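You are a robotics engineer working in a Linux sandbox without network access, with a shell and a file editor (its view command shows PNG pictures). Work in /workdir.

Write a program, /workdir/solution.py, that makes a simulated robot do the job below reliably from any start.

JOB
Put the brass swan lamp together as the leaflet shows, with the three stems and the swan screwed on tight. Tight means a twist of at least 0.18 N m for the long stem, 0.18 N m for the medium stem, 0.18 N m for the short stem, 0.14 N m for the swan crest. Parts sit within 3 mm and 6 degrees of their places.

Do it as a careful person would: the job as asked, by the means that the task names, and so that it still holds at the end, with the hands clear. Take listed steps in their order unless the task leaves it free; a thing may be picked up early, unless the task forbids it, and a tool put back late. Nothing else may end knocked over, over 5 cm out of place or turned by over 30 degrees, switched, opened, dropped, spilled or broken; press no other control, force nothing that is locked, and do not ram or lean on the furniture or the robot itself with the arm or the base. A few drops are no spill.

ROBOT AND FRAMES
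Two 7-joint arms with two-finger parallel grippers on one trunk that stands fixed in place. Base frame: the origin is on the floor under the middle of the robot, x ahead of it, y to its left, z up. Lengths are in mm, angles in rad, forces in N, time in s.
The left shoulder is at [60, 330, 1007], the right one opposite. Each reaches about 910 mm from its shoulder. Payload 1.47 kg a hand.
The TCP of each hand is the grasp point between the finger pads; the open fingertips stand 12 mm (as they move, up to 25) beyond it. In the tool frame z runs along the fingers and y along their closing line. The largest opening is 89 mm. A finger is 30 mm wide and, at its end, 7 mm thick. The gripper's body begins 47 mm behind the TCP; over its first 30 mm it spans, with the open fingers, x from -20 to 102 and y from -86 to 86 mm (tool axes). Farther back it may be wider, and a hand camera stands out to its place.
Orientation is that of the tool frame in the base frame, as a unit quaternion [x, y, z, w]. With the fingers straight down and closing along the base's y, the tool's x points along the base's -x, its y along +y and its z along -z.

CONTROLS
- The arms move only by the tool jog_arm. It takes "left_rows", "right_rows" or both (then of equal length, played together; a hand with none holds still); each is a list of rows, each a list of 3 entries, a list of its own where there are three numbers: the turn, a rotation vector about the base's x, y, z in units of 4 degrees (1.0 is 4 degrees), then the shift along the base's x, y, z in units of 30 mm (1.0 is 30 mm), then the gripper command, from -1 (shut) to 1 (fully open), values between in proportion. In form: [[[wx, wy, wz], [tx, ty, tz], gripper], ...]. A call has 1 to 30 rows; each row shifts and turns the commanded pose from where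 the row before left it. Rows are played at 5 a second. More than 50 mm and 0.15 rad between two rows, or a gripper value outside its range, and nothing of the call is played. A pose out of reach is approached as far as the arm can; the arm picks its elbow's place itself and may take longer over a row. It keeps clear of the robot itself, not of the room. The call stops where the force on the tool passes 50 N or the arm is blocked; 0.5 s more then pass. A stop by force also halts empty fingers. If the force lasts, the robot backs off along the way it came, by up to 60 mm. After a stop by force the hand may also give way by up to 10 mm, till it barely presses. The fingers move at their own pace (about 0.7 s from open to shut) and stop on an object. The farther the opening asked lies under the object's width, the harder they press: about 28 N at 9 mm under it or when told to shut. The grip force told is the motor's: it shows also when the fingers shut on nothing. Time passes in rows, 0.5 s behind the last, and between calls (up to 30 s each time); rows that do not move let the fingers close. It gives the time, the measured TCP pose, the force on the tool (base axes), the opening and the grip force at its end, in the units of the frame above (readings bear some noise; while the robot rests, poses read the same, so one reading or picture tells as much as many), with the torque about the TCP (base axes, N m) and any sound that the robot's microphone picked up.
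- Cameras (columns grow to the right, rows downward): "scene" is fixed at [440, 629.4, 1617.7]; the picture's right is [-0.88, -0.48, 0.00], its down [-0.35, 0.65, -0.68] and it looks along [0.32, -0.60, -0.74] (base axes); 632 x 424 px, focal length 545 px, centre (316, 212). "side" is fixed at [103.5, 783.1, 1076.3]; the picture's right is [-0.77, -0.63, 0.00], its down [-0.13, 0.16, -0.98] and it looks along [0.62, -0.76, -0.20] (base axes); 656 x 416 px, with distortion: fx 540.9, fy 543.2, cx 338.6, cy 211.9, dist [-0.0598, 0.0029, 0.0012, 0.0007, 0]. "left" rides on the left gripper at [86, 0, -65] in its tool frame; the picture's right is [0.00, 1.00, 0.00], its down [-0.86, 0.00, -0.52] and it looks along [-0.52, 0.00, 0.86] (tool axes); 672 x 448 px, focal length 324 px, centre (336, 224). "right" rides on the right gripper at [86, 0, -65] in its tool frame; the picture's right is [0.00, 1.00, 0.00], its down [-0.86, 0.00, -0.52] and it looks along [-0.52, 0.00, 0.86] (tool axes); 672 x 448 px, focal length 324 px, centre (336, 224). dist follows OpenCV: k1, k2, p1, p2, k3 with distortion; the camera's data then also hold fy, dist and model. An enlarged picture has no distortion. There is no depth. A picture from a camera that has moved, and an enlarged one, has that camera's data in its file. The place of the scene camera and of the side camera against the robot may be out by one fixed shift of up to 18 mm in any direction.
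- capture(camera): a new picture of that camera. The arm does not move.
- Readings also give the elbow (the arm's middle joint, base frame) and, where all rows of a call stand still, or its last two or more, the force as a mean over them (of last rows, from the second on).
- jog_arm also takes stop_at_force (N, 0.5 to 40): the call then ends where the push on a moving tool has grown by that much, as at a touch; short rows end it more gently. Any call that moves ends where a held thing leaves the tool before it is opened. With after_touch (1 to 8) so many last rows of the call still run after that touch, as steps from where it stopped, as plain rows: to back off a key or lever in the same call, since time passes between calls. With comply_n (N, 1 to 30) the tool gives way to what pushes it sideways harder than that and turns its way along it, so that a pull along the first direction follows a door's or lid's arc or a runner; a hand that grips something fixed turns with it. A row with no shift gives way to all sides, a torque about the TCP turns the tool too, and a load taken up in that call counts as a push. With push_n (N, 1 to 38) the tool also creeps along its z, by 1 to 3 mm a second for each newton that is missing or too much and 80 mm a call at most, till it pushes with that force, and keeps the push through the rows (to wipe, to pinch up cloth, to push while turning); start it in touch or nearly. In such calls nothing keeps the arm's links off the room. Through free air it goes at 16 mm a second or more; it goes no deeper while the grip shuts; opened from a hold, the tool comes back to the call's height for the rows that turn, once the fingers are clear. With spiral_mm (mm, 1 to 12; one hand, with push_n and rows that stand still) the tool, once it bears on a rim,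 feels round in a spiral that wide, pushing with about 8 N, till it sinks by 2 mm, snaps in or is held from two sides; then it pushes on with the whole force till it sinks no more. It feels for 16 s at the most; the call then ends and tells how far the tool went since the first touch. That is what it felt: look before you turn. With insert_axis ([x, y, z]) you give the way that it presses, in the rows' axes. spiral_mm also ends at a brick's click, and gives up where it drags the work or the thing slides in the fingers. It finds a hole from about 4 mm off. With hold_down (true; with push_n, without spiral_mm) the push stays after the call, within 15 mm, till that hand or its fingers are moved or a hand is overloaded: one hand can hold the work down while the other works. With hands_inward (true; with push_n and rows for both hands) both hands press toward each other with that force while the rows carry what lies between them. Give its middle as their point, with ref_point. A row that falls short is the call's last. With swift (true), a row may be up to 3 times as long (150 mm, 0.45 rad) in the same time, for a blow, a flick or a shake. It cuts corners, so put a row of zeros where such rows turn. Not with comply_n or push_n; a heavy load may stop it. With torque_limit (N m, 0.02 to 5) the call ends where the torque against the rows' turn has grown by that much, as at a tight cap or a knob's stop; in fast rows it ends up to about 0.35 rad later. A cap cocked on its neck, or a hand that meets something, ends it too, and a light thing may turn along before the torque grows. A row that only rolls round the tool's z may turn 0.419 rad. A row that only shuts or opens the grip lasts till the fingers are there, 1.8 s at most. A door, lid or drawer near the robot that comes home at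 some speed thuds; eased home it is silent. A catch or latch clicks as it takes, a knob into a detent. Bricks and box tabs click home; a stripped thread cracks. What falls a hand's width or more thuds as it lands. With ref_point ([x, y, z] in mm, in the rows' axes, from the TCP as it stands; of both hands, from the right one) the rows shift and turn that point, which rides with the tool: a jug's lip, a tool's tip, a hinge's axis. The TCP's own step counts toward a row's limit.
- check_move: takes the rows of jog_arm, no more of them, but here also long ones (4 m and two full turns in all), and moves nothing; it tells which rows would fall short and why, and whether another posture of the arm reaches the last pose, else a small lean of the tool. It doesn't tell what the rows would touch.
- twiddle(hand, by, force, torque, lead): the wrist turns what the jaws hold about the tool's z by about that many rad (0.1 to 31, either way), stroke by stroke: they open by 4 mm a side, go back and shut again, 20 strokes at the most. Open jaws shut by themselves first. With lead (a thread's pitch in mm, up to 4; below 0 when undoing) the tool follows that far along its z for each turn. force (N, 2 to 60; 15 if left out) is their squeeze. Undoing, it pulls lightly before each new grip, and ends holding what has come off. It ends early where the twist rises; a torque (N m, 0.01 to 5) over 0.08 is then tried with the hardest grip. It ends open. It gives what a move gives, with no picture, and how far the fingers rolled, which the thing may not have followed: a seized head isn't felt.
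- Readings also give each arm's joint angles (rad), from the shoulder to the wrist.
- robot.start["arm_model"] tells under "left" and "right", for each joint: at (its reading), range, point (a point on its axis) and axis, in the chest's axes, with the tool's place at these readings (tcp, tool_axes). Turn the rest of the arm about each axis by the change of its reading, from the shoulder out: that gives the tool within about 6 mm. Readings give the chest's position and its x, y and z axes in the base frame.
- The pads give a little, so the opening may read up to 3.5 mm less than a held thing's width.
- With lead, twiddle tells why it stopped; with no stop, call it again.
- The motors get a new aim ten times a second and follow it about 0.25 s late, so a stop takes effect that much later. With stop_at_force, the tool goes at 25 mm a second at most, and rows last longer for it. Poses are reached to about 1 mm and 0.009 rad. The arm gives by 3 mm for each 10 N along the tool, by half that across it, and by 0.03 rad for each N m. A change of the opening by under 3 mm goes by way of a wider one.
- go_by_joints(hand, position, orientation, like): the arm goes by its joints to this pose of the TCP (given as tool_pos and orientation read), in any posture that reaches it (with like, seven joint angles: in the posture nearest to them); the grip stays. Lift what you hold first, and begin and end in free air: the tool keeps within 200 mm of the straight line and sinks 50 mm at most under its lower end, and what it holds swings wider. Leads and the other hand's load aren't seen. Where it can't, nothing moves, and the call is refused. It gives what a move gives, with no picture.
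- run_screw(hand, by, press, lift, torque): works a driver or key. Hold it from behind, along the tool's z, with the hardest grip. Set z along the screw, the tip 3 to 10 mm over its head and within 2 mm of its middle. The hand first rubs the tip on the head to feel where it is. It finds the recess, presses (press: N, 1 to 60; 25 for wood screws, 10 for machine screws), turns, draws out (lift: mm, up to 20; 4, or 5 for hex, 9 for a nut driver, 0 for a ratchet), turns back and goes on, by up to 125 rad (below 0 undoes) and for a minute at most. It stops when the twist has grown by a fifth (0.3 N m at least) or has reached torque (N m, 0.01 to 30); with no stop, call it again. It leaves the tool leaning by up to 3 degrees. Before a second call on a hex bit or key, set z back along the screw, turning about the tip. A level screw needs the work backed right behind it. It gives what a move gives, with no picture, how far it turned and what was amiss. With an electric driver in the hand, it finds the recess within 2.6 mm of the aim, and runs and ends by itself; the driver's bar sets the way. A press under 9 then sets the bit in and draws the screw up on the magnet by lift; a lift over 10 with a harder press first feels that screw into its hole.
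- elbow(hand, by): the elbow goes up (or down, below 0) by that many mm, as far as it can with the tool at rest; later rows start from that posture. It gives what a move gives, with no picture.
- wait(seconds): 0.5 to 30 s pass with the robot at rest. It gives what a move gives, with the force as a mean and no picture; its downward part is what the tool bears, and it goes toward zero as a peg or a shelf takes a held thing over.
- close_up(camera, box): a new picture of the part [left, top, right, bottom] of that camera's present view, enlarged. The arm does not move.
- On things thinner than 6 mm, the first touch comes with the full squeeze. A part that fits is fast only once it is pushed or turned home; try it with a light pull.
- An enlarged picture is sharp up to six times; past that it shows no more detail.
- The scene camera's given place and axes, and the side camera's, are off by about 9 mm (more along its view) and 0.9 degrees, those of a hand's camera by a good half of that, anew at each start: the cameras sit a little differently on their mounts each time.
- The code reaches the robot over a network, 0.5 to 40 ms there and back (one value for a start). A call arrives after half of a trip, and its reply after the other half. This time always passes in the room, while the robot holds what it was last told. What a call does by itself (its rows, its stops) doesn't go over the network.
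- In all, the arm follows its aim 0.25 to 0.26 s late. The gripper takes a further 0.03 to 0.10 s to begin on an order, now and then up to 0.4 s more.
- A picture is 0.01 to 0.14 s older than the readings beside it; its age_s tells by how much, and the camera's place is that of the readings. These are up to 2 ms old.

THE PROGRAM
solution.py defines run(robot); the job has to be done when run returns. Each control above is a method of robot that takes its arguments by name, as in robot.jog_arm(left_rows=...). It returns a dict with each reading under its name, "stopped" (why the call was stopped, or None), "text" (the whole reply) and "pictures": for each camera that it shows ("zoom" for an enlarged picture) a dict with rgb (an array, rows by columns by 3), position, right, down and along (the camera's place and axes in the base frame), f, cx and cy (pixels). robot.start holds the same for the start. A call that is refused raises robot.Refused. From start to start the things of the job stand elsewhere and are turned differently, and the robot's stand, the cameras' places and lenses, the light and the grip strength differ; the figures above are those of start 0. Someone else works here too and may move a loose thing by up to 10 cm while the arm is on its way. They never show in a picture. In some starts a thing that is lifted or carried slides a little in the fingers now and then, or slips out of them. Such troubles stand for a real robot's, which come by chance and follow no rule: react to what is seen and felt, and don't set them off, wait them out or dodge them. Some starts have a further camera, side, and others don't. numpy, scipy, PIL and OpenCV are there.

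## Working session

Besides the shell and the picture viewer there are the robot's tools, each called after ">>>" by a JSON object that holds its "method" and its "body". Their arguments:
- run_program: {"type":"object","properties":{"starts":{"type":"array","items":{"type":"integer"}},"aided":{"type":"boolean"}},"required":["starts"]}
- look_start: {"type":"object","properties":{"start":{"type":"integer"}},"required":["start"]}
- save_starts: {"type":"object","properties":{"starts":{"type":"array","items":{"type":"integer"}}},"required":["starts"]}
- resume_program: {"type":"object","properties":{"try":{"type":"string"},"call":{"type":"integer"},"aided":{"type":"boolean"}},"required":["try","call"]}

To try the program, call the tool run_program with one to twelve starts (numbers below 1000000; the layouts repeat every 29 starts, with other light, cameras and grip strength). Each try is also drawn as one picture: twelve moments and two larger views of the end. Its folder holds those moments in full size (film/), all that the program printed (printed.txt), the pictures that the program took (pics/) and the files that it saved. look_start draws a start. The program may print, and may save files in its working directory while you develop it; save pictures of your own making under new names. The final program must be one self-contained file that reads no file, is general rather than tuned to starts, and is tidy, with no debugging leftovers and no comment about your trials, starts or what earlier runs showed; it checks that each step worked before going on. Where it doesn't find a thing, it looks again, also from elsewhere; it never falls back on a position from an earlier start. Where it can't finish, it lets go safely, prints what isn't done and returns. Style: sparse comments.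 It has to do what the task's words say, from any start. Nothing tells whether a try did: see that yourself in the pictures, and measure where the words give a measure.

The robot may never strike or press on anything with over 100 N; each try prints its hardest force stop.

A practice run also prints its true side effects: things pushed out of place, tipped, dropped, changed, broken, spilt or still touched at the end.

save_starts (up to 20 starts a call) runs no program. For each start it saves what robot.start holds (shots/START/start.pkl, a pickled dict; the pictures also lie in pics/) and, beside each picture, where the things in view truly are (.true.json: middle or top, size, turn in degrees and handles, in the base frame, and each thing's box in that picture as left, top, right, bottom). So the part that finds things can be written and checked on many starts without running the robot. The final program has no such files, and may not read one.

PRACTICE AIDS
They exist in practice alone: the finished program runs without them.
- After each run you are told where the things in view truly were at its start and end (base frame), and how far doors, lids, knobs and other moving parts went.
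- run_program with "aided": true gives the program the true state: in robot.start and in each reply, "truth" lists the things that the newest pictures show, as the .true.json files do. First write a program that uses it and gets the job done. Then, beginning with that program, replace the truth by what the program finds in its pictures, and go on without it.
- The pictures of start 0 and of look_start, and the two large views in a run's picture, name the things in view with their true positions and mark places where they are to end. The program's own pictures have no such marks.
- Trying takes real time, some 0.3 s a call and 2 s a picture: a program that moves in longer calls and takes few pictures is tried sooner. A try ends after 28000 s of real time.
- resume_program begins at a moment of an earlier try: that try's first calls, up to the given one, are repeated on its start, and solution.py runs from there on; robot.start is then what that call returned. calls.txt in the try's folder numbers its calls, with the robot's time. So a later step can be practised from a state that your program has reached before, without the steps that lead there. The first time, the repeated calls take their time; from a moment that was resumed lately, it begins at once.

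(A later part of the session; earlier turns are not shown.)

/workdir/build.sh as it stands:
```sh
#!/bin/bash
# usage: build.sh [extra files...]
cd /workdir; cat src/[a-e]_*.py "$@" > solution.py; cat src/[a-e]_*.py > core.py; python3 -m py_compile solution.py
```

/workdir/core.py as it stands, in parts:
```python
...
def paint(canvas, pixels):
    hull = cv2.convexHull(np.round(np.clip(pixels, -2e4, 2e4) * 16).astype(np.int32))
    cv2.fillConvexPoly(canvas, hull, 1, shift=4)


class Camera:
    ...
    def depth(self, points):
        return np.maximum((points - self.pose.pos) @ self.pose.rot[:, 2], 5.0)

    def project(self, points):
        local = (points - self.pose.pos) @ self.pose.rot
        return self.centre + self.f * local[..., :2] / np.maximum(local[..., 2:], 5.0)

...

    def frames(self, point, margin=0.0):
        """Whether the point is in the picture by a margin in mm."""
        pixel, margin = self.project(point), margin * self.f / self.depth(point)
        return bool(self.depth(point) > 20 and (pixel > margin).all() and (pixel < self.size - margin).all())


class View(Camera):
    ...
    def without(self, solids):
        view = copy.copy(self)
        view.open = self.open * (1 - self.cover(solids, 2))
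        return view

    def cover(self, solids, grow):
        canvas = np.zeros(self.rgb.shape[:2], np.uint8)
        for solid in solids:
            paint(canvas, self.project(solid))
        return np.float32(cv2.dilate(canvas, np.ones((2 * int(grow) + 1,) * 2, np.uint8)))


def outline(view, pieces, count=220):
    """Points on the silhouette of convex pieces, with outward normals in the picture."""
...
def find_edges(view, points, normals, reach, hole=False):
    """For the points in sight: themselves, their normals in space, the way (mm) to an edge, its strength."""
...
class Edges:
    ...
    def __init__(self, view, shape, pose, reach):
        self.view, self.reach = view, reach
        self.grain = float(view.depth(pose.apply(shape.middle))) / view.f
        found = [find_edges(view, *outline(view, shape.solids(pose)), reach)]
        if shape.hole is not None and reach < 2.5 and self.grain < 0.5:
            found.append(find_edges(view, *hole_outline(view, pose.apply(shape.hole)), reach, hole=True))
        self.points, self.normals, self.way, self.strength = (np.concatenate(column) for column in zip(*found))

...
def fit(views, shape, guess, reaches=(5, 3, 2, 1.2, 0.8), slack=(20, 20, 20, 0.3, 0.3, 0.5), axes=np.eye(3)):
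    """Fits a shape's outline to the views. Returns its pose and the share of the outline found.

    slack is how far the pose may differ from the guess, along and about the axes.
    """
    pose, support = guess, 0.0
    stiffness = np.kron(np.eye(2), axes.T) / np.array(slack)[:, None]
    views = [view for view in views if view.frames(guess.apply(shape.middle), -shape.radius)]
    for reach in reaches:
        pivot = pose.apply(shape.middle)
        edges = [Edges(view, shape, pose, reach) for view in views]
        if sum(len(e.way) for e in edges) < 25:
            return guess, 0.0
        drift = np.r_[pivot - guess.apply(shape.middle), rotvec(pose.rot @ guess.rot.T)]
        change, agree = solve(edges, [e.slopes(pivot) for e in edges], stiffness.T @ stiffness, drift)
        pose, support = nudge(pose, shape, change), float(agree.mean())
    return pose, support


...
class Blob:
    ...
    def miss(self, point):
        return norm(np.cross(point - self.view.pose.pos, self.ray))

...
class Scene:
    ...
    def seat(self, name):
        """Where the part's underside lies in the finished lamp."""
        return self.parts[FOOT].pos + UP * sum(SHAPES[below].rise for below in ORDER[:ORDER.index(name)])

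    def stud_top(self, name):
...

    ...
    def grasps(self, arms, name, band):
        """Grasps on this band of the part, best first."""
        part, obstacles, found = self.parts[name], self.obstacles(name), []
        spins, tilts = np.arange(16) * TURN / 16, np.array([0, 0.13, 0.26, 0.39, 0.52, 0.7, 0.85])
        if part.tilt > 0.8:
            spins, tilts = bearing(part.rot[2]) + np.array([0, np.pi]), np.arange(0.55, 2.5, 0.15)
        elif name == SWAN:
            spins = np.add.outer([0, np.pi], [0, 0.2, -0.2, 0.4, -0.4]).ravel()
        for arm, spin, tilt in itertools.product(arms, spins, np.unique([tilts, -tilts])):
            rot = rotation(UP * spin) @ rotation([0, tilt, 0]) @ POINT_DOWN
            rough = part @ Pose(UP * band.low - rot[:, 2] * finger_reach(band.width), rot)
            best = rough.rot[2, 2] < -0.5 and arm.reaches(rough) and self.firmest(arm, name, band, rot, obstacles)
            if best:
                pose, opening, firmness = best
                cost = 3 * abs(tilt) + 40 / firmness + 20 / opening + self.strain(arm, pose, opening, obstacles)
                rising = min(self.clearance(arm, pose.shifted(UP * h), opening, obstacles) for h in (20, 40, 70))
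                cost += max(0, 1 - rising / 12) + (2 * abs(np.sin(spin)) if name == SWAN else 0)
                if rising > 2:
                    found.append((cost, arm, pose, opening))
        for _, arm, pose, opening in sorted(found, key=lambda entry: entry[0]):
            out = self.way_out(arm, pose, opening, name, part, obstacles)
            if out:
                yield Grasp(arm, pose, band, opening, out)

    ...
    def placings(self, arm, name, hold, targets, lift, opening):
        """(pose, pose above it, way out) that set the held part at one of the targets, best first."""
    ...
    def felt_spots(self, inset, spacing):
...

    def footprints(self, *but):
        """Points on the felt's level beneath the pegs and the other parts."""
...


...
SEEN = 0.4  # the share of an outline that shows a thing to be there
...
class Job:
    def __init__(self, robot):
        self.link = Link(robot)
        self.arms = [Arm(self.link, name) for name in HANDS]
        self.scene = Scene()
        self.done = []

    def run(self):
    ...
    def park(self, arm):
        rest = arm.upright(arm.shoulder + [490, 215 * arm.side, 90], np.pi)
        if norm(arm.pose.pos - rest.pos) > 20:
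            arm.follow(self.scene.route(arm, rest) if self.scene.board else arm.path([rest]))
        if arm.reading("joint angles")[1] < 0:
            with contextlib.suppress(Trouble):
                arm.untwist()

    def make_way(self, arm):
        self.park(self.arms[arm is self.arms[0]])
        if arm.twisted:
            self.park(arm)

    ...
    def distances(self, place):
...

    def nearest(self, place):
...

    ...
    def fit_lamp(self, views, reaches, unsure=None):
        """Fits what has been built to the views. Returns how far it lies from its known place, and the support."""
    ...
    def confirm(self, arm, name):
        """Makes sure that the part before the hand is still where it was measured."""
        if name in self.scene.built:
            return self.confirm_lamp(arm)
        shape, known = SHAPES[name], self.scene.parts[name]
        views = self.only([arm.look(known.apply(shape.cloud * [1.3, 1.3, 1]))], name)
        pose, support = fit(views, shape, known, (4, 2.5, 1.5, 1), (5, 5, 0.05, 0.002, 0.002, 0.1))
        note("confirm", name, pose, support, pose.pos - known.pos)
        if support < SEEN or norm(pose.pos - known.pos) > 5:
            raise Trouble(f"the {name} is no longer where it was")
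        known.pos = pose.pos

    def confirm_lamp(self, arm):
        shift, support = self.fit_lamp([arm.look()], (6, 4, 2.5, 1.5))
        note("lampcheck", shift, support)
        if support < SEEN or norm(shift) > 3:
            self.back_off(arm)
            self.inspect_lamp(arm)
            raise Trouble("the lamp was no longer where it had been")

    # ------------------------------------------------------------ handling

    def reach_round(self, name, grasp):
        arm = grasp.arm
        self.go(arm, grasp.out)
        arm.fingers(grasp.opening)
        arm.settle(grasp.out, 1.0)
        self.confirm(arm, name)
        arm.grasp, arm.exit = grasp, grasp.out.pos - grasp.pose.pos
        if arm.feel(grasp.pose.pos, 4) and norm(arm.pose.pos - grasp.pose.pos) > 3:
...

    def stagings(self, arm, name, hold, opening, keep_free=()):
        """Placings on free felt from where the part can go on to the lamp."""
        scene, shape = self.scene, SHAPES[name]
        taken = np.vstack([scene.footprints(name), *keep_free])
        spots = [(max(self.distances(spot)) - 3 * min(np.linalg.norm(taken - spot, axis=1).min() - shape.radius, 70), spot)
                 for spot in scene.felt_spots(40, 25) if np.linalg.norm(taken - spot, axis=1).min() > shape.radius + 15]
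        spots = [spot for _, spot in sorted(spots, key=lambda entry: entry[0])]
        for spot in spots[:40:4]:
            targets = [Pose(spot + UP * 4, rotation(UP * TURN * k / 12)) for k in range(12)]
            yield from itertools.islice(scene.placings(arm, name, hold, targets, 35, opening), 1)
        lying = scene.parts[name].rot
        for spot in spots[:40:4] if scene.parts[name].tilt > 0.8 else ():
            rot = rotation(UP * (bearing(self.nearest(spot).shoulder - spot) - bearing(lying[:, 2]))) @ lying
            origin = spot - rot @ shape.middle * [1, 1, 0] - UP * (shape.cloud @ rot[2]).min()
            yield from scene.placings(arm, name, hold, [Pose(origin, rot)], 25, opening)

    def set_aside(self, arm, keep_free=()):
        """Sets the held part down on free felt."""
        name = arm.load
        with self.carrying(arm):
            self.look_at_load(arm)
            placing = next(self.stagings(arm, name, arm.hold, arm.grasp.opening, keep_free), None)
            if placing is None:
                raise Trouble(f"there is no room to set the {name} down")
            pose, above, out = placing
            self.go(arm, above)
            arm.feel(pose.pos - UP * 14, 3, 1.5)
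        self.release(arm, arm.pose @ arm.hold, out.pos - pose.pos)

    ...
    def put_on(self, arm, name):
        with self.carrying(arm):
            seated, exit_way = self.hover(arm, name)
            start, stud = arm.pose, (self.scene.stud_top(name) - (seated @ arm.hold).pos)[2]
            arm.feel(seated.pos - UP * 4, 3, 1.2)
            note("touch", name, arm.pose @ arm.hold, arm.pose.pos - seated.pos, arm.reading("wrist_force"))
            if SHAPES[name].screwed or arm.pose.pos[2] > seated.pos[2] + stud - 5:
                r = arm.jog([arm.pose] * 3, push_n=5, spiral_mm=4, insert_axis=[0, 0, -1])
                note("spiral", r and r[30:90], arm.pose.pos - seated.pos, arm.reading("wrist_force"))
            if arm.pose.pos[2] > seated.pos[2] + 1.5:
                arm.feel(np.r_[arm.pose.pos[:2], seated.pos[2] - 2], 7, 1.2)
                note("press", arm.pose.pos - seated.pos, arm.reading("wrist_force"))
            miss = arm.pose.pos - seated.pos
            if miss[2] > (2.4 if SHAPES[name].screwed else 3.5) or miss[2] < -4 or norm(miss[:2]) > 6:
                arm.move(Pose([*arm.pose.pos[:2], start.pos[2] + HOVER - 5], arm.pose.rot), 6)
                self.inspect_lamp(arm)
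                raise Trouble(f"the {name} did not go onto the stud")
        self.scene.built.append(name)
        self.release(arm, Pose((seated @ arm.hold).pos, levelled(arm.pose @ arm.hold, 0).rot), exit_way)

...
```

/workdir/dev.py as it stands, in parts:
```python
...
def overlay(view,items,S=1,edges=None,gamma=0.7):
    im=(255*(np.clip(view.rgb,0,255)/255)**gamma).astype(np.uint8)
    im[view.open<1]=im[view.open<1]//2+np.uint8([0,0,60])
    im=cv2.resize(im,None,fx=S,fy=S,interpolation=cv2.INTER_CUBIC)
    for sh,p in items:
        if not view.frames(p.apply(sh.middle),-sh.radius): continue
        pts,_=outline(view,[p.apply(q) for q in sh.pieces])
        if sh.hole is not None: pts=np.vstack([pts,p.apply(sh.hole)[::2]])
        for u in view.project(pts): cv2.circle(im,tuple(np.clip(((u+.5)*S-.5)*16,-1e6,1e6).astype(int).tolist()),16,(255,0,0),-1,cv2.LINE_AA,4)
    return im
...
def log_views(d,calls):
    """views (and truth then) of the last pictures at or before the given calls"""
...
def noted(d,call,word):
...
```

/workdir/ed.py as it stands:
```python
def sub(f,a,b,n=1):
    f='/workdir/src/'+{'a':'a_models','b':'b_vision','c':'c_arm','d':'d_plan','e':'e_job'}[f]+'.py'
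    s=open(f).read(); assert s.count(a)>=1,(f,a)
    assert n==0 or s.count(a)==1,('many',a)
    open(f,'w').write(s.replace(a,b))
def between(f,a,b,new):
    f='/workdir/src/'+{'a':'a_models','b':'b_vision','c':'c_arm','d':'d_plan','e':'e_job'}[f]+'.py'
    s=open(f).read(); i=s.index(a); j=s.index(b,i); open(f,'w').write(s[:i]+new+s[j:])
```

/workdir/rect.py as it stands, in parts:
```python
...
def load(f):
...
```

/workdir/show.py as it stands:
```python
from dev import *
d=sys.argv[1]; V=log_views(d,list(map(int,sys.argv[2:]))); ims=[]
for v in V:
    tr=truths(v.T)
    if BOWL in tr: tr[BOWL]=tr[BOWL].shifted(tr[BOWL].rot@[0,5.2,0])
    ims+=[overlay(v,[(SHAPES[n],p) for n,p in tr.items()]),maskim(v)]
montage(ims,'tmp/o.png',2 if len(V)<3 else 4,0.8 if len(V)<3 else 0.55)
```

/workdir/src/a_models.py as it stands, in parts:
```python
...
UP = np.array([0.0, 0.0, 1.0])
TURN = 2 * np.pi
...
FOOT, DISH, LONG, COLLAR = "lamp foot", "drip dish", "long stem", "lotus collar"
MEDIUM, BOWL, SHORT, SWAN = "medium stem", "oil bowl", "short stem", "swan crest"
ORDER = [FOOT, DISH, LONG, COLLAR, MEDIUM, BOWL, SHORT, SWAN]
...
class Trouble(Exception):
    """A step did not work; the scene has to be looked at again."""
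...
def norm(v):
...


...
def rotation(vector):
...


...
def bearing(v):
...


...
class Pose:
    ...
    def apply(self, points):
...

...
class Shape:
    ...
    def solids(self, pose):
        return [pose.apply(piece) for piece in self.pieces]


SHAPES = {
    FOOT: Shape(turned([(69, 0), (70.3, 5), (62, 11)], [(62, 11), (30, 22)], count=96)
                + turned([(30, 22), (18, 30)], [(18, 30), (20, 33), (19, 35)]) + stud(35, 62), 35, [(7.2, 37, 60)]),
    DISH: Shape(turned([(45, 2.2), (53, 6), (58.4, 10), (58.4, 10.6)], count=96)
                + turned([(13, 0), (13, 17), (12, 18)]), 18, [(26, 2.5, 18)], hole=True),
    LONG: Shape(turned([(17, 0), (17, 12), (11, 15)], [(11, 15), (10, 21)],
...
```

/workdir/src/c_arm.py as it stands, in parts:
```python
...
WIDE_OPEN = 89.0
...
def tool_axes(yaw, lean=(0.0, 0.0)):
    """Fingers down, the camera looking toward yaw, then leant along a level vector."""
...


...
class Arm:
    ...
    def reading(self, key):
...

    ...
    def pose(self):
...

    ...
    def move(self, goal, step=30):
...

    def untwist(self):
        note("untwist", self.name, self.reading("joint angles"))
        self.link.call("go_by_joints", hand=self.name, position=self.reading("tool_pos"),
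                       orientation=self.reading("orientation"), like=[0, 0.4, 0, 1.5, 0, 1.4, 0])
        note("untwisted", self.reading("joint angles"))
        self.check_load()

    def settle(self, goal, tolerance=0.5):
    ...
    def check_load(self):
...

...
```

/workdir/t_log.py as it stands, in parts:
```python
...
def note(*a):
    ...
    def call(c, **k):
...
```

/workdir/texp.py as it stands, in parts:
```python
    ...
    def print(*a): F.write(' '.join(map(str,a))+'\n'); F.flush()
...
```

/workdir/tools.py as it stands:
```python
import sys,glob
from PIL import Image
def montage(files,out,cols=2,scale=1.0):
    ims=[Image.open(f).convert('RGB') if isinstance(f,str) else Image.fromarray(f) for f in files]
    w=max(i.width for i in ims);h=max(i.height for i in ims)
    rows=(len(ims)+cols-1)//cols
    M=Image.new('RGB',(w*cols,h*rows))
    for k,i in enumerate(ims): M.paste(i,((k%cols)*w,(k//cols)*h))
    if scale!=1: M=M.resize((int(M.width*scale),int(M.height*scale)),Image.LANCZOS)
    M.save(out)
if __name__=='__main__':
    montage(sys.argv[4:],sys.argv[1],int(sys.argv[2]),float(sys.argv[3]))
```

```bash
cd /workdir && cat > tmp/e.py <<'E'
from ed import *
sub('b','''    def frames(self, point, margin=0.0):
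        """Whether the point is in the picture by a margin in mm."""
        pixel, margin = self.project(point), margin * self.f / self.depth(point)
        return bool(self.depth(point) > 20 and (pixel > margin).all() and (pixel < self.size - margin).all())
''','''    def frames(self, points):
        """Whether any of the points is in the picture."""
        pixels = self.project(points)
        return bool(np.any((self.depth(points) > 20) & ((pixels > 0) & (pixels < self.size)).all(axis=-1)))
''')
sub('b','found = [find_edges(view, *outline(view, shape.solids(pose)), reach)]','''solids = shape.solids(pose)
        found = [find_edges(view, *outline(view, list(filter(view.frames, solids)) or solids), reach)]''')
sub('b','view.frames(guess.apply(shape.middle), -shape.radius)]','view.frames(guess.apply(shape.cloud))]')
sub('d','''        spins, tilts = np.arange(16) * TURN / 16, np.array''','''        # The half step puts the pads flat on two of the collar's twelve petals.
        spins, tilts = np.arange(0.5, 12) * TURN / 12, np.array''')
sub('e','''        if arm.reading("joint angles")[1] < 0:''','''        if arm.reading("joint angles")[1] < 0 and not arm.load:''')
sub('e','''        if arm.twisted:''','''        if arm.twisted and not arm.load:''')
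sub('c','''        note("untwisted", self.reading("joint angles"))
        self.check_load()
''','''        note("untwisted", self.reading("joint angles"))
''')
between('e','    def stagings','    def set_aside','''    def stagings(self, arm, name, hold, opening, keep_free=()):
        """Placings on free felt within easy reach: upright, else lying with its top to a shoulder, else anyhow."""
        scene, shape, lying = self.scene, SHAPES[name], self.scene.parts[name].rot
        taken = np.vstack([scene.footprints(name), *keep_free])

        def room(spot):
            return np.linalg.norm(taken - spot, axis=1).min() - shape.radius

        spots = [spot for spot in scene.felt_spots(40, 25) if room(spot) > 15]
        spots = sorted(spots, key=lambda spot: max(self.distances(spot)) - 3 * min(room(spot), 90))[:40:4]
        yaws = [rotation(UP * TURN * k / 12) for k in range(12)]
        choices = [(spot, yaws) for spot in spots]
        for spot in spots:
            turn = bearing(self.nearest(spot).shoulder - spot) - bearing(lying[:, 2])
            choices.append((spot, [rotation(UP * turn) @ lying]))
        choices += [(spot, [yaw @ lying for yaw in yaws]) for spot in spots]
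        for spot, rots in choices:
            targets = [shape.resting(spot + UP * 4, rot) for rot in rots]
            yield from itertools.islice(scene.placings(arm, name, hold, targets, 35, opening), 1)

''')
sub('a','''        return [pose.apply(piece) for piece in self.pieces]
''','''        return [pose.apply(piece) for piece in self.pieces]

    def resting(self, spot, rot):
        """The pose in which the part, turned so, rests on the spot."""
        return Pose(spot - rot @ self.middle * [1, 1, 0] - UP * (self.cloud @ rot[2]).min(), rot)
''')
sub('e','''            if SHAPES[name].screwed or arm.pose.pos[2] > seated.pos[2] + stud - 5:''','''            if arm.pose.pos[2] > seated.pos[2] + max(stud - 5, 0.5):''')
sub('e','norm(miss[:2]) > 6:','norm(miss[:2]) > 8:')
E
./py tmp/e.py && sed -i 's/view.frames(p.apply(sh.middle),-sh.radius)/view.frames(p.apply(sh.cloud))/' dev.py && ./build.sh t_log.py && grep -n "frames(" src/*.py && cat > tmp/t.py <<'E'
from dev import *
job=pickle.load(open('tmp/job_023_start35_695.pkl','rb'))
L=pickle.load(open('runs/023_start35/log.pkl','rb'))[1]; job.link.state=L[581][2]
print([ (n,(job.scene.stud_top(n)-job.scene.seat(n))[2]) for n in ORDER[1:]])
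V=log_views('023_start35',[583,601,619])
for v in V: print(job.fit_lamp([v],(6,4,2.5,1.5)))
E
./py tmp/t.py
```

```text
src/b_vision.py:39:    def frames(self, points):
src/b_vision.py:178:    views = [view for view in views if view.frames(guess.apply(shape.cloud))]
src/b_vision.py:199:            if view.frames(pivot):
[('drip dish', np.float64(27.0)), ('long stem', np.float64(9.0)), ('lotus collar', np.float64(21.0)), ('medium stem', np.float64(9.0)), ('oil bowl', np.float64(31.0)), ('short stem', np.float64(9.0)), ('swan crest', np.float64(9.0))]
(array([ 1.64, -0.18, -0.  ]), 0.6956521739130435)
(array([ 2.54, -0.29, -0.  ]), 0.5153374233128835)
(array([ 2.47, -0.29, -0.  ]), 0.5914634146341463)
```

```bash
cd /workdir && cat > tmp/e.py <<'E'
from ed import *
sub('e','''        if support < SEEN or norm(pose.pos - known.pos) > 5:
            raise Trouble(f"the {name} is no longer where it was")
        known.pos = pose.pos
''','''        if support > SEEN and norm(pose.pos - known.pos) < 5:
            known.pos = pose.pos
        elif self.newly_missed(name):
            raise Trouble(f"the {name} is no longer where it was")
''')
sub('e','''        if support < SEEN or norm(shift) > 3:''','''        if (support < SEEN or norm(shift) > 4) and self.newly_missed(self.scene.built[-1]):''')
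sub('e','''    # ------------------------------------------------------------ handling
''','''    def newly_missed(self, name):
        """Notes that a glance missed the part. That is no news if a full look has since found it unmoved."""
        before, self.missed[name] = self.missed.get(name), self.scene.parts[name].pos
        note("missed", name, before, self.missed[name])
        return before is None or norm(before - self.missed[name]) > 3

    # ------------------------------------------------------------ handling
''')
sub('e','''        self.done = []
''','''        self.done, self.missed = [], {}
''')
E
./py tmp/e.py && ./build.sh t_log.py
```

```text
(no output)
```

>>> {"method": "run_program", "body": {"starts": [35,24,29,30,31,32,33,34,42,43,47,53], "aided": true}}

```text
start 35: the program ran to its end; ended at 1256 s after 783 calls; force stops 0; side effects: none; picture: runs/024_start35/film.png
truly, at the start (base frame, mm): lamp foot middle [648.0, -224.0, 789.0], turned 100.0 degrees; drip dish middle [659.0, -6.0, 767.0], turned -91.0 degrees; lotus collar middle [525.0, 87.0, 764.0], turned -91.0 degrees; five-spout oil bowl middle [646.0, -375.0, 769.0], turned -91.0 degrees; long stem middle [510.0, 18.0, 806.0], turned -101.0 degrees; medium stem middle [444.0, -42.0, 801.0], turned 149.0 degrees; short stem middle [492.0, -136.0, 779.0], turned 26.0 degrees; swan crest middle [492.0, -250.0, 785.0], turned -130.0 degrees; green felt board middle [590.0, -184.0, 753.0], turned -91.0 degrees
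truly, at the end (base frame, mm): lamp foot middle [584.0, -127.0, 789.0], turned 92.0 degrees; drip dish middle [584.0, -126.0, 802.0], turned -104.0 degrees; lotus collar middle [584.0, -126.0, 892.0], turned -129.0 degrees; five-spout oil bowl middle [580.0, -130.0, 964.0], turned -51.0 degrees; long stem middle [584.0, -127.0, 859.0], turned -158.0 degrees; medium stem middle [584.0, -127.0, 941.0], turned 87.0 degrees; short stem middle [584.0, -127.0, 996.0], turned -38.0 degrees; swan crest middle [585.0, -127.0, 1036.0], turned 176.0 degrees
Trying again: the swan crest is no longer where it was.
Trying again: the swan crest sat badly in the fingers.
The lamp is assembled and tight.

start 24: the program ran to its end; ended at 1081 s after 690 calls; force stops 0; side effects: none; picture: runs/024_start24/film.png
truly, at the start (base frame, mm): lamp foot middle [625.0, 64.0, 789.0], turned 90.0 degrees; drip dish middle [676.0, 211.0, 767.0], turned -89.0 degrees; lotus collar middle [540.0, 299.0, 764.0], turned -89.0 degrees; five-spout oil bowl middle [676.0, -159.0, 769.0], turned -89.0 degrees; long stem middle [468.0, 101.0, 806.0], turned 125.0 degrees; medium stem middle [618.0, -277.0, 801.0], turned -75.0 degrees; short stem middle [493.0, 7.0, 779.0], turned 161.0 degrees; swan crest middle [775.0, -28.0, 785.0], turned -149.0 degrees; green felt board middle [614.0, 30.0, 753.0], turned -89.0 degrees
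truly, at the end (base frame, mm): lamp foot middle [588.0, 74.0, 789.0], turned 89.0 degrees; drip dish middle [588.0, 74.0, 802.0], turned -111.0 degrees; lotus collar middle [588.0, 74.0, 892.0], turned -110.0 degrees; five-spout oil bowl middle [583.0, 73.0, 964.0], turned -75.0 degrees; long stem middle [588.0, 74.0, 859.0], turned 120.0 degrees; medium stem middle [588.0, 74.0, 941.0], turned -89.0 degrees; short stem middle [588.0, 74.0, 996.0], turned 104.0 degrees; swan crest middle [589.0, 73.0, 1036.0], turned 139.0 degrees
Trying again: the drip dish is no longer where it was.
The lamp is assembled and tight.

start 29: the program ran to its end; ended at 1064 s after 707 calls; force stops 0; side effects: none; picture: runs/024_start29/film.png
truly, at the start (base frame, mm): lamp foot middle [559.0, -68.0, 789.0], turned 38.0 degrees; drip dish middle [750.0, 151.0, 767.0], turned -90.0 degrees; lotus collar middle [615.0, 241.0, 764.0], turned -90.0 degrees; five-spout oil bowl middle [744.0, -219.0, 769.0], turned -90.0 degrees; long stem middle [628.0, 104.0, 806.0], turned 76.0 degrees; medium stem middle [707.0, 44.0, 801.0], turned 103.0 degrees; short stem middle [783.0, -303.0, 779.0], turned -90.0 degrees; swan crest middle [550.0, -294.0, 785.0], turned 155.0 degrees; green felt board middle [685.0, -29.0, 753.0], turned -90.0 degrees
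truly, at the end (base frame, mm): lamp foot middle [559.0, -67.0, 789.0], turned 37.0 degrees; drip dish middle [560.0, -67.0, 802.0], turned -114.0 degrees; lotus collar middle [559.0, -67.0, 892.0], turned -130.0 degrees; five-spout oil bowl middle [555.0, -65.0, 964.0], turned -112.0 degrees; long stem middle [559.0, -67.0, 859.0], turned 26.0 degrees; medium stem middle [559.0, -67.0, 941.0], turned 32.0 degrees; short stem middle [559.0, -67.0, 996.0], turned -83.0 degrees; swan crest middle [561.0, -66.0, 1036.0], turned -171.0 degrees
The lamp is assembled and tight.

start 30: the program ran to its end; ended at 1096 s after 679 calls; force stops 0; side effects: none; picture: runs/024_start30/film.png
truly, at the start (base frame, mm): lamp foot middle [402.0, 132.0, 789.0], turned -99.0 degrees; drip dish middle [598.0, 273.0, 767.0], turned -91.0 degrees; lotus collar middle [465.0, 366.0, 764.0], turned -91.0 degrees; five-spout oil bowl middle [583.0, -97.0, 769.0], turned -91.0 degrees; long stem middle [532.0, -4.0, 806.0], turned -10.0 degrees; medium stem middle [467.0, 2.0, 801.0], turned 168.0 degrees; short stem middle [527.0, -318.0, 779.0], turned 101.0 degrees; swan crest middle [649.0, -226.0, 785.0], turned -57.0 degrees; green felt board middle [528.0, 94.0, 753.0], turned -91.0 degrees
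truly, at the end (base frame, mm): lamp foot middle [399.0, 131.0, 789.0], turned -100.0 degrees; drip dish middle [399.0, 130.0, 802.0], turned -97.0 degrees; lotus collar middle [399.0, 131.0, 892.0], turned -143.0 degrees; five-spout oil bowl middle [394.0, 129.0, 964.0], turned -77.0 degrees; long stem middle [399.0, 131.0, 859.0], turned 12.0 degrees; medium stem middle [399.0, 131.0, 941.0], turned 147.0 degrees; short stem middle [399.0, 131.0, 996.0], turned 104.0 degrees; swan crest middle [399.0, 129.0, 1036.0], turned 69.0 degrees
Trying again: the drip dish is no longer where it was.
The lamp is assembled and tight.

start 31: the program ran to its end; ended at 1041 s after 679 calls; force stops 0; side effects: none; picture: runs/024_start31/film.png
truly, at the start (base frame, mm): lamp foot middle [450.0, -202.0, 789.0], turned 114.0 degrees; drip dish middle [636.0, -9.0, 767.0], turned -91.0 degrees; lotus collar middle [502.0, 82.0, 764.0], turned -91.0 degrees; five-spout oil bowl middle [627.0, -379.0, 769.0], turned -91.0 degrees; long stem middle [479.0, -75.0, 806.0], turned 87.0 degrees; medium stem middle [717.0, -459.0, 801.0], turned 128.0 degrees; short stem middle [433.0, -365.0, 779.0], turned 162.0 degrees; swan crest middle [636.0, -274.0, 785.0], turned 31.0 degrees; green felt board middle [569.0, -188.0, 753.0], turned -91.0 degrees
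truly, at the end (base frame, mm): lamp foot middle [451.0, -201.0, 789.0], turned 113.0 degrees; drip dish middle [452.0, -201.0, 802.0], turned -152.0 degrees; lotus collar middle [452.0, -201.0, 892.0], turned -128.0 degrees; five-spout oil bowl middle [446.0, -200.0, 964.0], turned -94.0 degrees; long stem middle [451.0, -201.0, 859.0], turned 23.0 degrees; medium stem middle [451.0, -201.0, 941.0], turned 168.0 degrees; short stem middle [451.0, -201.0, 996.0], turned 161.0 degrees; swan crest middle [450.0, -201.0, 1036.0], turned 10.0 degrees
Trying again: the short stem is no longer where it was.
The lamp is assembled and tight.

start 32: the program ran to its end; ended at 1188 s after 753 calls; force stops 0; side effects: none; picture: runs/024_start32/film.png
truly, at the start (base frame, mm): lamp foot middle [664.0, -59.0, 789.0], turned -117.0 degrees; drip dish middle [644.0, 110.0, 767.0], turned -90.0 degrees; lotus collar middle [509.0, 199.0, 764.0], turned -90.0 degrees; five-spout oil bowl middle [642.0, -260.0, 769.0], turned -90.0 degrees; long stem middle [583.0, 205.0, 806.0], turned -156.0 degrees; medium stem middle [557.0, -365.0, 801.0], turned 116.0 degrees; short stem middle [500.0, -92.0, 779.0], turned -132.0 degrees; swan crest middle [621.0, -460.0, 785.0], turned 88.0 degrees; green felt board middle [581.0, -71.0, 753.0], turned -90.0 degrees
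truly, at the end (base frame, mm): lamp foot middle [547.0, 2.0, 789.0], turned -119.0 degrees; drip dish middle [548.0, 1.0, 802.0], turned -98.0 degrees; lotus collar middle [548.0, 2.0, 892.0], turned -110.0 degrees; five-spout oil bowl middle [542.0, 1.0, 964.0], turned -87.0 degrees; long stem middle [547.0, 2.0, 859.0], turned 165.0 degrees; medium stem middle [547.0, 2.0, 941.0], turned 121.0 degrees; short stem middle [547.0, 2.0, 996.0], turned -148.0 degrees; swan crest middle [549.0, 2.0, 1036.0], turned -148.0 degrees
Trying again: the medium stem sat badly in the fingers.
Trying again: the oil bowl slipped out of the fingers.
Trying again: the oil bowl slipped out of the fingers.
The lamp is assembled and tight.

start 33: the program ran to its end; ended at 1111 s after 700 calls; force stops 0; side effects: none; picture: runs/024_start33/film.png
truly, at the start (base frame, mm): lamp foot middle [655.0, 26.0, 789.0], turned -19.0 degrees; drip dish middle [631.0, 199.0, 767.0], turned -91.0 degrees; lotus collar middle [497.0, 292.0, 764.0], turned -91.0 degrees; five-spout oil bowl middle [618.0, -171.0, 769.0], turned -91.0 degrees; long stem middle [671.0, 291.0, 806.0], turned 108.0 degrees; medium stem middle [449.0, 102.0, 801.0], turned 41.0 degrees; short stem middle [423.0, -315.0, 779.0], turned -7.0 degrees; swan crest middle [410.0, -241.0, 785.0], turned -97.0 degrees; green felt board middle [562.0, 20.0, 753.0], turned -91.0 degrees
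truly, at the end (base frame, mm): lamp foot middle [571.0, 34.0, 789.0], turned -18.0 degrees; drip dish middle [570.0, 33.0, 802.0], turned -135.0 degrees; lotus collar middle [570.0, 34.0, 892.0], turned -113.0 degrees; five-spout oil bowl middle [566.0, 35.0, 964.0], turned -97.0 degrees; long stem middle [571.0, 34.0, 859.0], turned 72.0 degrees; medium stem middle [571.0, 34.0, 941.0], turned 14.0 degrees; short stem middle [571.0, 34.0, 996.0], turned 42.0 degrees; swan crest middle [569.0, 35.0, 1036.0], turned -21.0 degrees
The lamp is assembled and tight.

start 34: the program ran to its end; ended at 1144 s after 743 calls; force stops 0; side effects: none; picture: runs/024_start34/film.png
truly, at the start (base frame, mm): lamp foot middle [631.0, 74.0, 789.0], turned 87.0 degrees; drip dish middle [703.0, 250.0, 767.0], turned -92.0 degrees; lotus collar middle [571.0, 344.0, 764.0], turned -92.0 degrees; five-spout oil bowl middle [684.0, -120.0, 769.0], turned -92.0 degrees; long stem middle [514.0, 268.0, 806.0], turned 69.0 degrees; medium stem middle [594.0, -111.0, 801.0], turned 18.0 degrees; short stem middle [592.0, -50.0, 779.0], turned 12.0 degrees; swan crest middle [489.0, -90.0, 785.0], turned -57.0 degrees
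truly, at the end (base frame, mm): lamp foot middle [552.0, 67.0, 789.0], turned 89.0 degrees; drip dish middle [551.0, 68.0, 802.0], turned -66.0 degrees; lotus collar middle [552.0, 68.0, 892.0], turned 157.0 degrees; five-spout oil bowl middle [547.0, 67.0, 964.0], turned -91.0 degrees; long stem middle [552.0, 67.0, 859.0], turned 33.0 degrees; medium stem middle [552.0, 67.0, 941.0], turned -2.0 degrees; short stem middle [552.0, 67.0, 996.0], turned -20.0 degrees; swan crest middle [551.0, 68.0, 1036.0], turned -33.0 degrees
Trying again: the drip dish slipped out of the fingers.
Trying again: the lotus collar slipped out of the fingers.
Trying again: the oil bowl slipped out of the fingers.
The lamp is assembled and tight.

start 42: the program ran to its end; ended at 1047 s after 689 calls; force stops 0; side effects: none; picture: runs/024_start42/film.png
truly, at the start (base frame, mm): lamp foot middle [571.0, 79.0, 789.0], turned -90.0 degrees; drip dish middle [586.0, 259.0, 767.0], turned -90.0 degrees; lotus collar middle [452.0, 349.0, 764.0], turned -90.0 degrees; five-spout oil bowl middle [581.0, -111.0, 769.0], turned -90.0 degrees; long stem middle [535.0, -25.0, 806.0], turned 2.0 degrees; medium stem middle [371.0, -25.0, 801.0], turned 162.0 degrees; short stem middle [497.0, -270.0, 779.0], turned -169.0 degrees; swan crest middle [363.0, -207.0, 785.0], turned -105.0 degrees; green felt board middle [521.0, 79.0, 753.0], turned -90.0 degrees
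truly, at the end (base frame, mm): lamp foot middle [572.0, 79.0, 789.0], turned -91.0 degrees; drip dish middle [572.0, 79.0, 802.0], turned -143.0 degrees; lotus collar middle [572.0, 79.0, 892.0], turned -145.0 degrees; five-spout oil bowl middle [569.0, 75.0, 964.0], turned -42.0 degrees; long stem middle [572.0, 79.0, 859.0], turned -62.0 degrees; medium stem middle [572.0, 79.0, 941.0], turned 126.0 degrees; short stem middle [572.0, 79.0, 996.0], turned 173.0 degrees; swan crest middle [572.0, 80.0, 1036.0], turned -106.0 degrees
The lamp is assembled and tight.

start 43: the program ran to its end; ended at 1024 s after 655 calls; force stops 0; side effects: none; picture: runs/024_start43/film.png
truly, at the start (base frame, mm): lamp foot middle [491.0, 113.0, 789.0], turned 33.0 degrees; drip dish middle [600.0, 304.0, 767.0], turned -89.0 degrees; lotus collar middle [464.0, 393.0, 764.0], turned -89.0 degrees; five-spout oil bowl middle [599.0, -66.0, 769.0], turned -89.0 degrees; long stem middle [675.0, 183.0, 806.0], turned 24.0 degrees; medium stem middle [658.0, 56.0, 801.0], turned 94.0 degrees; short stem middle [336.0, -86.0, 752.0], turned 89.0 degrees; swan crest middle [329.0, -142.0, 748.0], turned 80.0 degrees; green felt board middle [537.0, 123.0, 753.0], turned -89.0 degrees
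truly, at the end (base frame, mm): lamp foot middle [493.0, 114.0, 789.0], turned 32.0 degrees; drip dish middle [493.0, 115.0, 802.0], turned -144.0 degrees; lotus collar middle [493.0, 115.0, 892.0], turned -144.0 degrees; five-spout oil bowl middle [489.0, 117.0, 964.0], turned -120.0 degrees; long stem middle [493.0, 114.0, 859.0], turned 20.0 degrees; medium stem middle [493.0, 114.0, 941.0], turned 34.0 degrees; short stem middle [493.0, 114.0, 996.0], turned -145.0 degrees; swan crest middle [493.0, 116.0, 1036.0], turned -111.0 degrees
The lamp is assembled and tight.

start 47: the program ran to its end; ended at 1026 s after 696 calls; force stops 0; side effects: none; picture: runs/024_start47/film.png
truly, at the start (base frame, mm): lamp foot middle [599.0, -1.0, 789.0], turned -93.0 degrees; drip dish middle [693.0, 188.0, 767.0], turned -92.0 degrees; lotus collar middle [561.0, 281.0, 764.0], turned -92.0 degrees; five-spout oil bowl middle [677.0, -182.0, 769.0], turned -92.0 degrees; long stem middle [464.0, -128.0, 806.0], turned 131.0 degrees; medium stem middle [765.0, -199.0, 801.0], turned 65.0 degrees; short stem middle [709.0, -332.0, 779.0], turned -12.0 degrees; swan crest middle [782.0, 11.0, 785.0], turned -50.0 degrees; green felt board middle [623.0, 10.0, 753.0], turned -92.0 degrees
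truly, at the end (base frame, mm): lamp foot middle [563.0, -22.0, 789.0], turned -89.0 degrees; drip dish middle [563.0, -22.0, 802.0], turned -77.0 degrees; lotus collar middle [563.0, -22.0, 892.0], turned -112.0 degrees; five-spout oil bowl middle [558.0, -21.0, 964.0], turned -92.0 degrees; long stem middle [563.0, -22.0, 859.0], turned 124.0 degrees; medium stem middle [563.0, -22.0, 941.0], turned 56.0 degrees; short stem middle [563.0, -22.0, 996.0], turned 0.0 degrees; swan crest middle [563.0, -21.0, 1036.0], turned -67.0 degrees
The lamp is assembled and tight.

start 53: the program ran to its end; ended at 1028 s after 666 calls; force stops 0; side effects: none; picture: runs/024_start53/film.png
truly, at the start (base frame, mm): lamp foot middle [625.0, 64.0, 789.0], turned 90.0 degrees; drip dish middle [676.0, 211.0, 767.0], turned -89.0 degrees; lotus collar middle [540.0, 299.0, 764.0], turned -89.0 degrees; five-spout oil bowl middle [676.0, -159.0, 769.0], turned -89.0 degrees; long stem middle [468.0, 101.0, 806.0], turned 125.0 degrees; medium stem middle [618.0, -277.0, 801.0], turned -75.0 degrees; short stem middle [493.0, 7.0, 779.0], turned 161.0 degrees; swan crest middle [775.0, -28.0, 785.0], turned -149.0 degrees; green felt board middle [614.0, 30.0, 753.0], turned -89.0 degrees
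truly, at the end (base frame, mm): lamp foot middle [588.0, 71.0, 789.0], turned 88.0 degrees; drip dish middle [588.0, 71.0, 802.0], turned -128.0 degrees; lotus collar middle [587.0, 70.0, 892.0], turned -111.0 degrees; five-spout oil bowl middle [582.0, 69.0, 964.0], turned -77.0 degrees; long stem middle [588.0, 71.0, 859.0], turned 116.0 degrees; medium stem middle [588.0, 71.0, 941.0], turned -54.0 degrees; short stem middle [588.0, 71.0, 996.0], turned 86.0 degrees; swan crest middle [589.0, 72.0, 1036.0], turned -136.0 degrees
The lamp is assembled and tight.
```

```bash
cd /workdir && ls -t tmp/*.png pics/* | head -40 | tr '\n' ' '; ls runs | head -8 | tr '\n' ' '; ls runs/001*/pics runs/002*/pics | head -40 | tr '\n' ' '
```

```text
tmp/o.png tmp/a.png tmp/b.png tmp/d.png tmp/c.png 003_start0 004_start0 005_start0 006_start0 007_start1 007_start10 007_start11 007_start12 ls: cannot access 'pics/*': No such file or directory
ls: cannot access 'runs/001*/pics': No such file or directory
ls: cannot access 'runs/002*/pics': No such file or directory
```

```bash
cd /workdir && for d in runs/02[34]_*; do echo -n "${d#runs/0} "; for p in long medium short swan; do grep "tightened $p" $d/notes.txt | tail -1 | sed -E 's/.*\(0.00, //; s/\)//; s/, /\//g' | tr '\n' ' '; done; echo -n "| "; done | sed 's/_start/:/g'; echo; grep -h -E "SOUND|REFUSED" runs/024*/notes.txt | cut -d']' -f2- | cut -c1-150 | sort | uniq -c | sort -rn | head; for r in 35 32; do grep -B5 -A1 "sat badly" runs/024_start$r/notes.txt | sed -E 's/ +/ /g' | cut -c1-190; done
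```

```text
23:15 0.34 0.34 0.26 0.36 | 23:16 0.35 0.31 0.23/0.28 0.35 | 23:17 0.34 0.31 0.26 0.39 | 23:18 0.34 0.29 0.26 0.38 | 23:19 0.36 0.36 0.28 0.39 | 23:20 0.38 0.34 0.27 0.36 | 23:24 0.35 0.36 0.28 0.34 | 23:25 0.37 0.41 0.25 0.33 | 23:26 0.33 0.31 0.24/0.25 0.44 | 23:27 0.35 0.36 0.28 0.34 | 23:35 0.38 0.31 | 23:39 0.34 0.32 0.21/0.23/0.25 0.43 | 24:24 0.36 0.37 0.28 0.34 | 24:29 0.38 0.34 0.22/0.22/0.22 0.35 | 24:30 0.39 0.33 0.24/0.27 0.37 | 24:31 0.33 0.33 0.27 0.35 | 24:32 0.41 0.34 0.26 0.44 | 24:33 0.36 0.40 0.23/0.27 0.39 | 24:34 0.34 0.37 0.31 0.42 | 24:35 0.33 0.26 0.22/0.22/0.26 0.42 | 24:42 0.35 0.32 0.22/0.24/0.25 0.45 | 24:43 0.35 0.26 0.25 0.41 | 24:47 0.35 0.29 0.24/0.30 0.41 | 24:53 0.37 0.37 0.31 0.37 | 
      1  SOUND (heard: thud)
[648] confirm swan crest <[ 490.99 -250.8 759.29] tilt 0.0 yaw -130> 0.00 [0. 0. 0.] ERR [-1.47 -1.33 1.06] tilt 0 yaw -130.0
[648] missed swan crest [ 490.98 -250.77 759.26] [ 490.99 -250.8 759.29]
[649] gripped 26.80 (0.40, 0.40, 0.20) [-0.21 0.35 0.19]
[654] inhand swan crest <[ 490.66 -251.45 784.19] tilt 0.1 yaw -130> 0.00 [-0.07 -0.08 -0.2 ] [ 0. -0. 0.] 26.80 ERR [-0.77 -1.03 0.96] tilt 0 yaw -130.0
[658] inhand swan crest <[ 490.76 -251.45 783.99] tilt 0.1 yaw -130> 0.00 [0. 0. 0.] [ 0. -0. 0.] 26.80 ERR [-0.67 -1.03 0.76] tilt 0 yaw -130.0
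[663] TROUBLE the swan crest sat badly in the fingers
[675] locate swan crest <[484.94 187.27 757.83] tilt 0.3 yaw -120> 0.93 2 ERR [-0.37 -1.21 -0.4 ] tilt 0 yaw -120.0
[301] confirm medium stem <[ 556.81 -364.82 759.1 ] tilt 0.0 yaw -7> 0.99 [ 0.03 -0.29 -0. ] ERR [-0.19 0.18 1.1 ] tilt 0 yaw 116.0
[304] confirm medium stem <[ 556.85 -365.12 759.1 ] tilt 0.0 yaw -6> 0.99 [ 0.05 -0.3 -0. ] ERR [-0.14 -0.12 1.1 ] tilt 0 yaw 116.0
[305] gripped 27.10 (0.80, -0.30, 0.80) [ 0.32 -0.37 -1.38]
[310] inhand medium stem <[ 554.7 -366.31 760.13] tilt 0.8 yaw -6> 1.00 [-2.38 0.41 24.46] [ 0.05 -0.77 -0.47] 7.70 ERR [ 1.27 -0.26 2.12] tilt 0 yaw 109.0
[312] inhand medium stem <[ 554.27 -366.32 759.05] tilt 0.2 yaw -5> 0.99 [-0.33 0.61 1.07] [-0.03 0.6 -0.66] 7.70 ERR [ 0.4 -0.31 1.05] tilt 0 yaw 109.0
[317] TROUBLE the medium stem sat badly in the fingers
[326] locate medium stem <[ 469.24 -176.29 758.91] tilt 0.1 yaw 3> 0.94 2 ERR [ 0.35 -0.28 0.91] tilt 0 yaw 115.0
```

```bash
cd /workdir && grep -E "confirm swan|missed" runs/024_start35/notes.txt | cut -c1-100; ./py show.py 024_start35 648
```

```text
[623] confirm swan crest <[ 490.98 -250.77  759.26] tilt 0.0 yaw -130> 0.93 [ 0.26  0.03 -0.  ] ERR 
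[626] confirm swan crest <[ 490.98 -250.77  759.26] tilt 0.0 yaw -131> 0.00 [0. 0. 0.] ERR [-1.47 -1
[626] missed swan crest None [ 490.98 -250.77  759.26]
[645] confirm swan crest <[ 490.99 -250.8   759.29] tilt 0.0 yaw -130> 0.93 [ 0.18  0.15 -0.  ] ERR 
[648] confirm swan crest <[ 490.99 -250.8   759.29] tilt 0.0 yaw -130> 0.00 [0. 0. 0.] ERR [-1.47 -1
[648] missed swan crest [ 490.98 -250.77  759.26] [ 490.99 -250.8   759.29]
[684] confirm swan crest <[484.86 187.8  759.29] tilt 0.0 yaw -120> 0.94 [-0.08  0.54 -0.  ] ERR [-0
[687] confirm swan crest <[484.86 188.02 759.29] tilt 0.0 yaw -119> 0.96 [ 0.    0.23 -0.  ] ERR [-0
```

View /workdir/tmp/o.png

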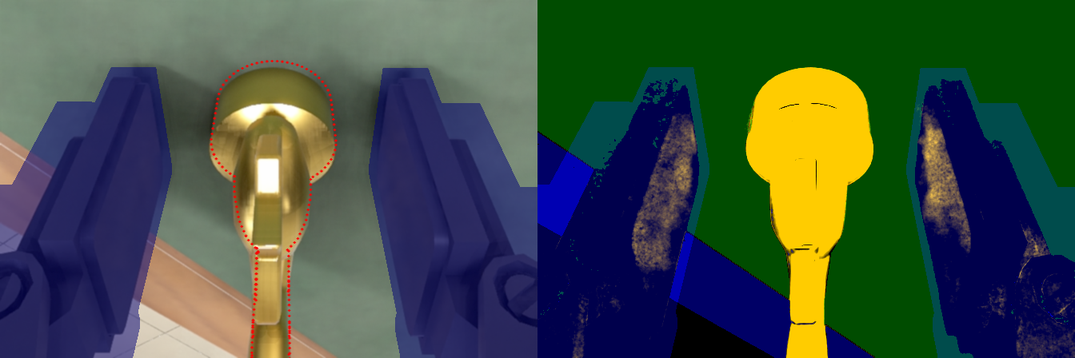

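```bash
cd /workdir && cat > tmp/t.py <<'E'
from dev import *
v=log_views('024_start35',[648])[0]
sc=Scene(); sc.parts={FOOT:Pose([584,-127,759.2])}
for n in ORDER[1:-1]: sc.parts[n]=Pose(sc.seat(n))
w=v.without(sc.solids(sc.parts)); print('open',v.open.mean(),w.open.mean(), fit([w],SHAPES[SWAN],noted('024_start35',648,'confirm'),(4,2.5,1.5,1),(5, 5, 0.05, 0.002, 0.002, 0.1))[1])
E
./py tmp/t.py; cat > tmp/e.py <<'E'
from ed import *
sub('b','''            paint(canvas, self.project(solid))
''','''            ahead = solid[self.depth(solid) > 10]
            if len(ahead):
                paint(canvas, self.project(ahead))
''')
E
./py tmp/e.py; ./build.sh t_log.py; ./py tmp/t.py; ls runs/003_start0/pics runs/003_start0 | tr '\n' ' ' | cut -c1-600
```

```text
open 0.59889525 0.0 0.0
open 0.59889525 0.59889525 0.9698795180722891
runs/003_start0: calls.txt film film.png pics printed.txt solution.py  runs/003_start0/pics: 000_left.json 000_left.png 000_right.json 000_right.png 000_scene.json 000_scene.png 000_side.json 000_side.png 001_zoom.json 001_zoom.png 002_zoom.json 002_zoom.png 003_zoom.json 003_zoom.png 004_zoom.json 004_zoom.png 005_zoom.json 005_zoom.png 006_zoom.json 006_zoom.png 007_zoom.json 007_zoom.png 008_zoom.json 008_zoom.png 009_zoom.json 009_zoom.png 010_zoom.json 010_zoom.png 
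```

```bash
cd /workdir && cat > tmp/t.py <<'E'
from dev import *
import glob
best=[]
for f in sorted(glob.glob('runs/00[3-6]_start0/pics/*.png')):
    im=cv2.imread(f); w=(im.min(2)>190).mean(); best.append((w,f,im.shape))
for b in sorted(best,reverse=True)[:8]: print(b)
E
./py tmp/t.py
```

```text
(np.float64(0.2797220450680272), 'runs/004_start0/pics/032_zoom.png', (448, 672, 3))
(np.float64(0.16032511344638165), 'runs/005_start0/pics/068_scene.png', (424, 632, 3))
(np.float64(0.1602430140912348), 'runs/005_start0/pics/090_scene.png', (424, 632, 3))
(np.float64(0.15997432529257224), 'runs/005_start0/pics/093_scene.png', (424, 632, 3))
(np.float64(0.15365640673513256), 'runs/005_start0/pics/061_scene.png', (424, 632, 3))
(np.float64(0.1531451516598997), 'runs/005_start0/pics/063_scene.png', (424, 632, 3))
(np.float64(0.14933499522331026), 'runs/005_start0/pics/065_scene.png', (424, 632, 3))
(np.float64(0.1418506855867347), 'runs/004_start0/pics/041_zoom.png', (448, 672, 3))
```

```bash
cd /workdir && cat > tmp/leaf.py <<'E'

def run(robot):
    job = Job(robot); arm = job.arms[0]
    job.make_way(arm)
    arm.asked = WIDE_OPEN
    arm.move(Pose([700, 170, 1010], tool_axes(np.pi*0+0.0-0.0, (0.15, 0))) if False else Pose([690, 170, 1020], tool_axes(0.25, (0.2, -0.1))))
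    job.link.call("wait", seconds=0.5)
    cv2.imwrite("leaf.png", robot.capture(camera="left")["pictures"]["left"]["rgb"][..., ::-1])
    q = [robot.close_up(camera="left", box=b)["pictures"]["zoom"]["rgb"][..., ::-1] for b in ([66,0,336,180],[336,0,606,180],[66,180,336,360],[336,180,606,360])]
    cv2.imwrite("leaf2.png", np.vstack([np.hstack(q[:2]), np.hstack(q[2:])]))
E
./build.sh tmp/leaf.py
```

```text
(no output)
```

>>> {"method": "run_program", "body": {"starts": [18], "aided": true}}

```text
start 18: the program ran to its end; ended at 10 s after 8 calls; force stops 0; side effects: none; picture: runs/025_start18/film.png
truly, at the start (base frame, mm): lamp foot middle [599.0, -1.0, 789.0], turned -93.0 degrees; drip dish middle [693.0, 188.0, 767.0], turned -92.0 degrees; lotus collar middle [561.0, 281.0, 764.0], turned -92.0 degrees; five-spout oil bowl middle [677.0, -182.0, 769.0], turned -92.0 degrees; long stem middle [464.0, -128.0, 806.0], turned 131.0 degrees; medium stem middle [765.0, -199.0, 801.0], turned 65.0 degrees; short stem middle [709.0, -332.0, 779.0], turned -12.0 degrees; swan crest middle [782.0, 11.0, 785.0], turned -50.0 degrees; green felt board middle [623.0, 10.0, 753.0], turned -92.0 degrees
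truly, at the end (base frame, mm): lamp foot middle [599.0, -1.0, 789.0], turned -93.0 degrees; drip dish middle [693.0, 188.0, 767.0], turned -92.0 degrees; lotus collar middle [561.0, 281.0, 764.0], turned -92.0 degrees; five-spout oil bowl middle [677.0, -182.0, 769.0], turned -92.0 degrees; long stem middle [464.0, -128.0, 806.0], turned 131.0 degrees; medium stem middle [765.0, -199.0, 801.0], turned 65.0 degrees; short stem middle [709.0, -332.0, 779.0], turned -12.0 degrees; swan crest middle [782.0, 11.0, 785.0], turned -50.0 degrees; swan lamp leaflet middle [947.0, 127.0, 873.0], turned -97.0 degrees; green felt board middle [623.0, 10.0, 753.0], turned -92.0 degrees
```

```bash
cd /workdir && ./build.sh t_log.py; ls runs/025_start18
```

```text
calls.txt
film
film.png
leaf.png
leaf2.png
pics
printed.txt
solution.py
```

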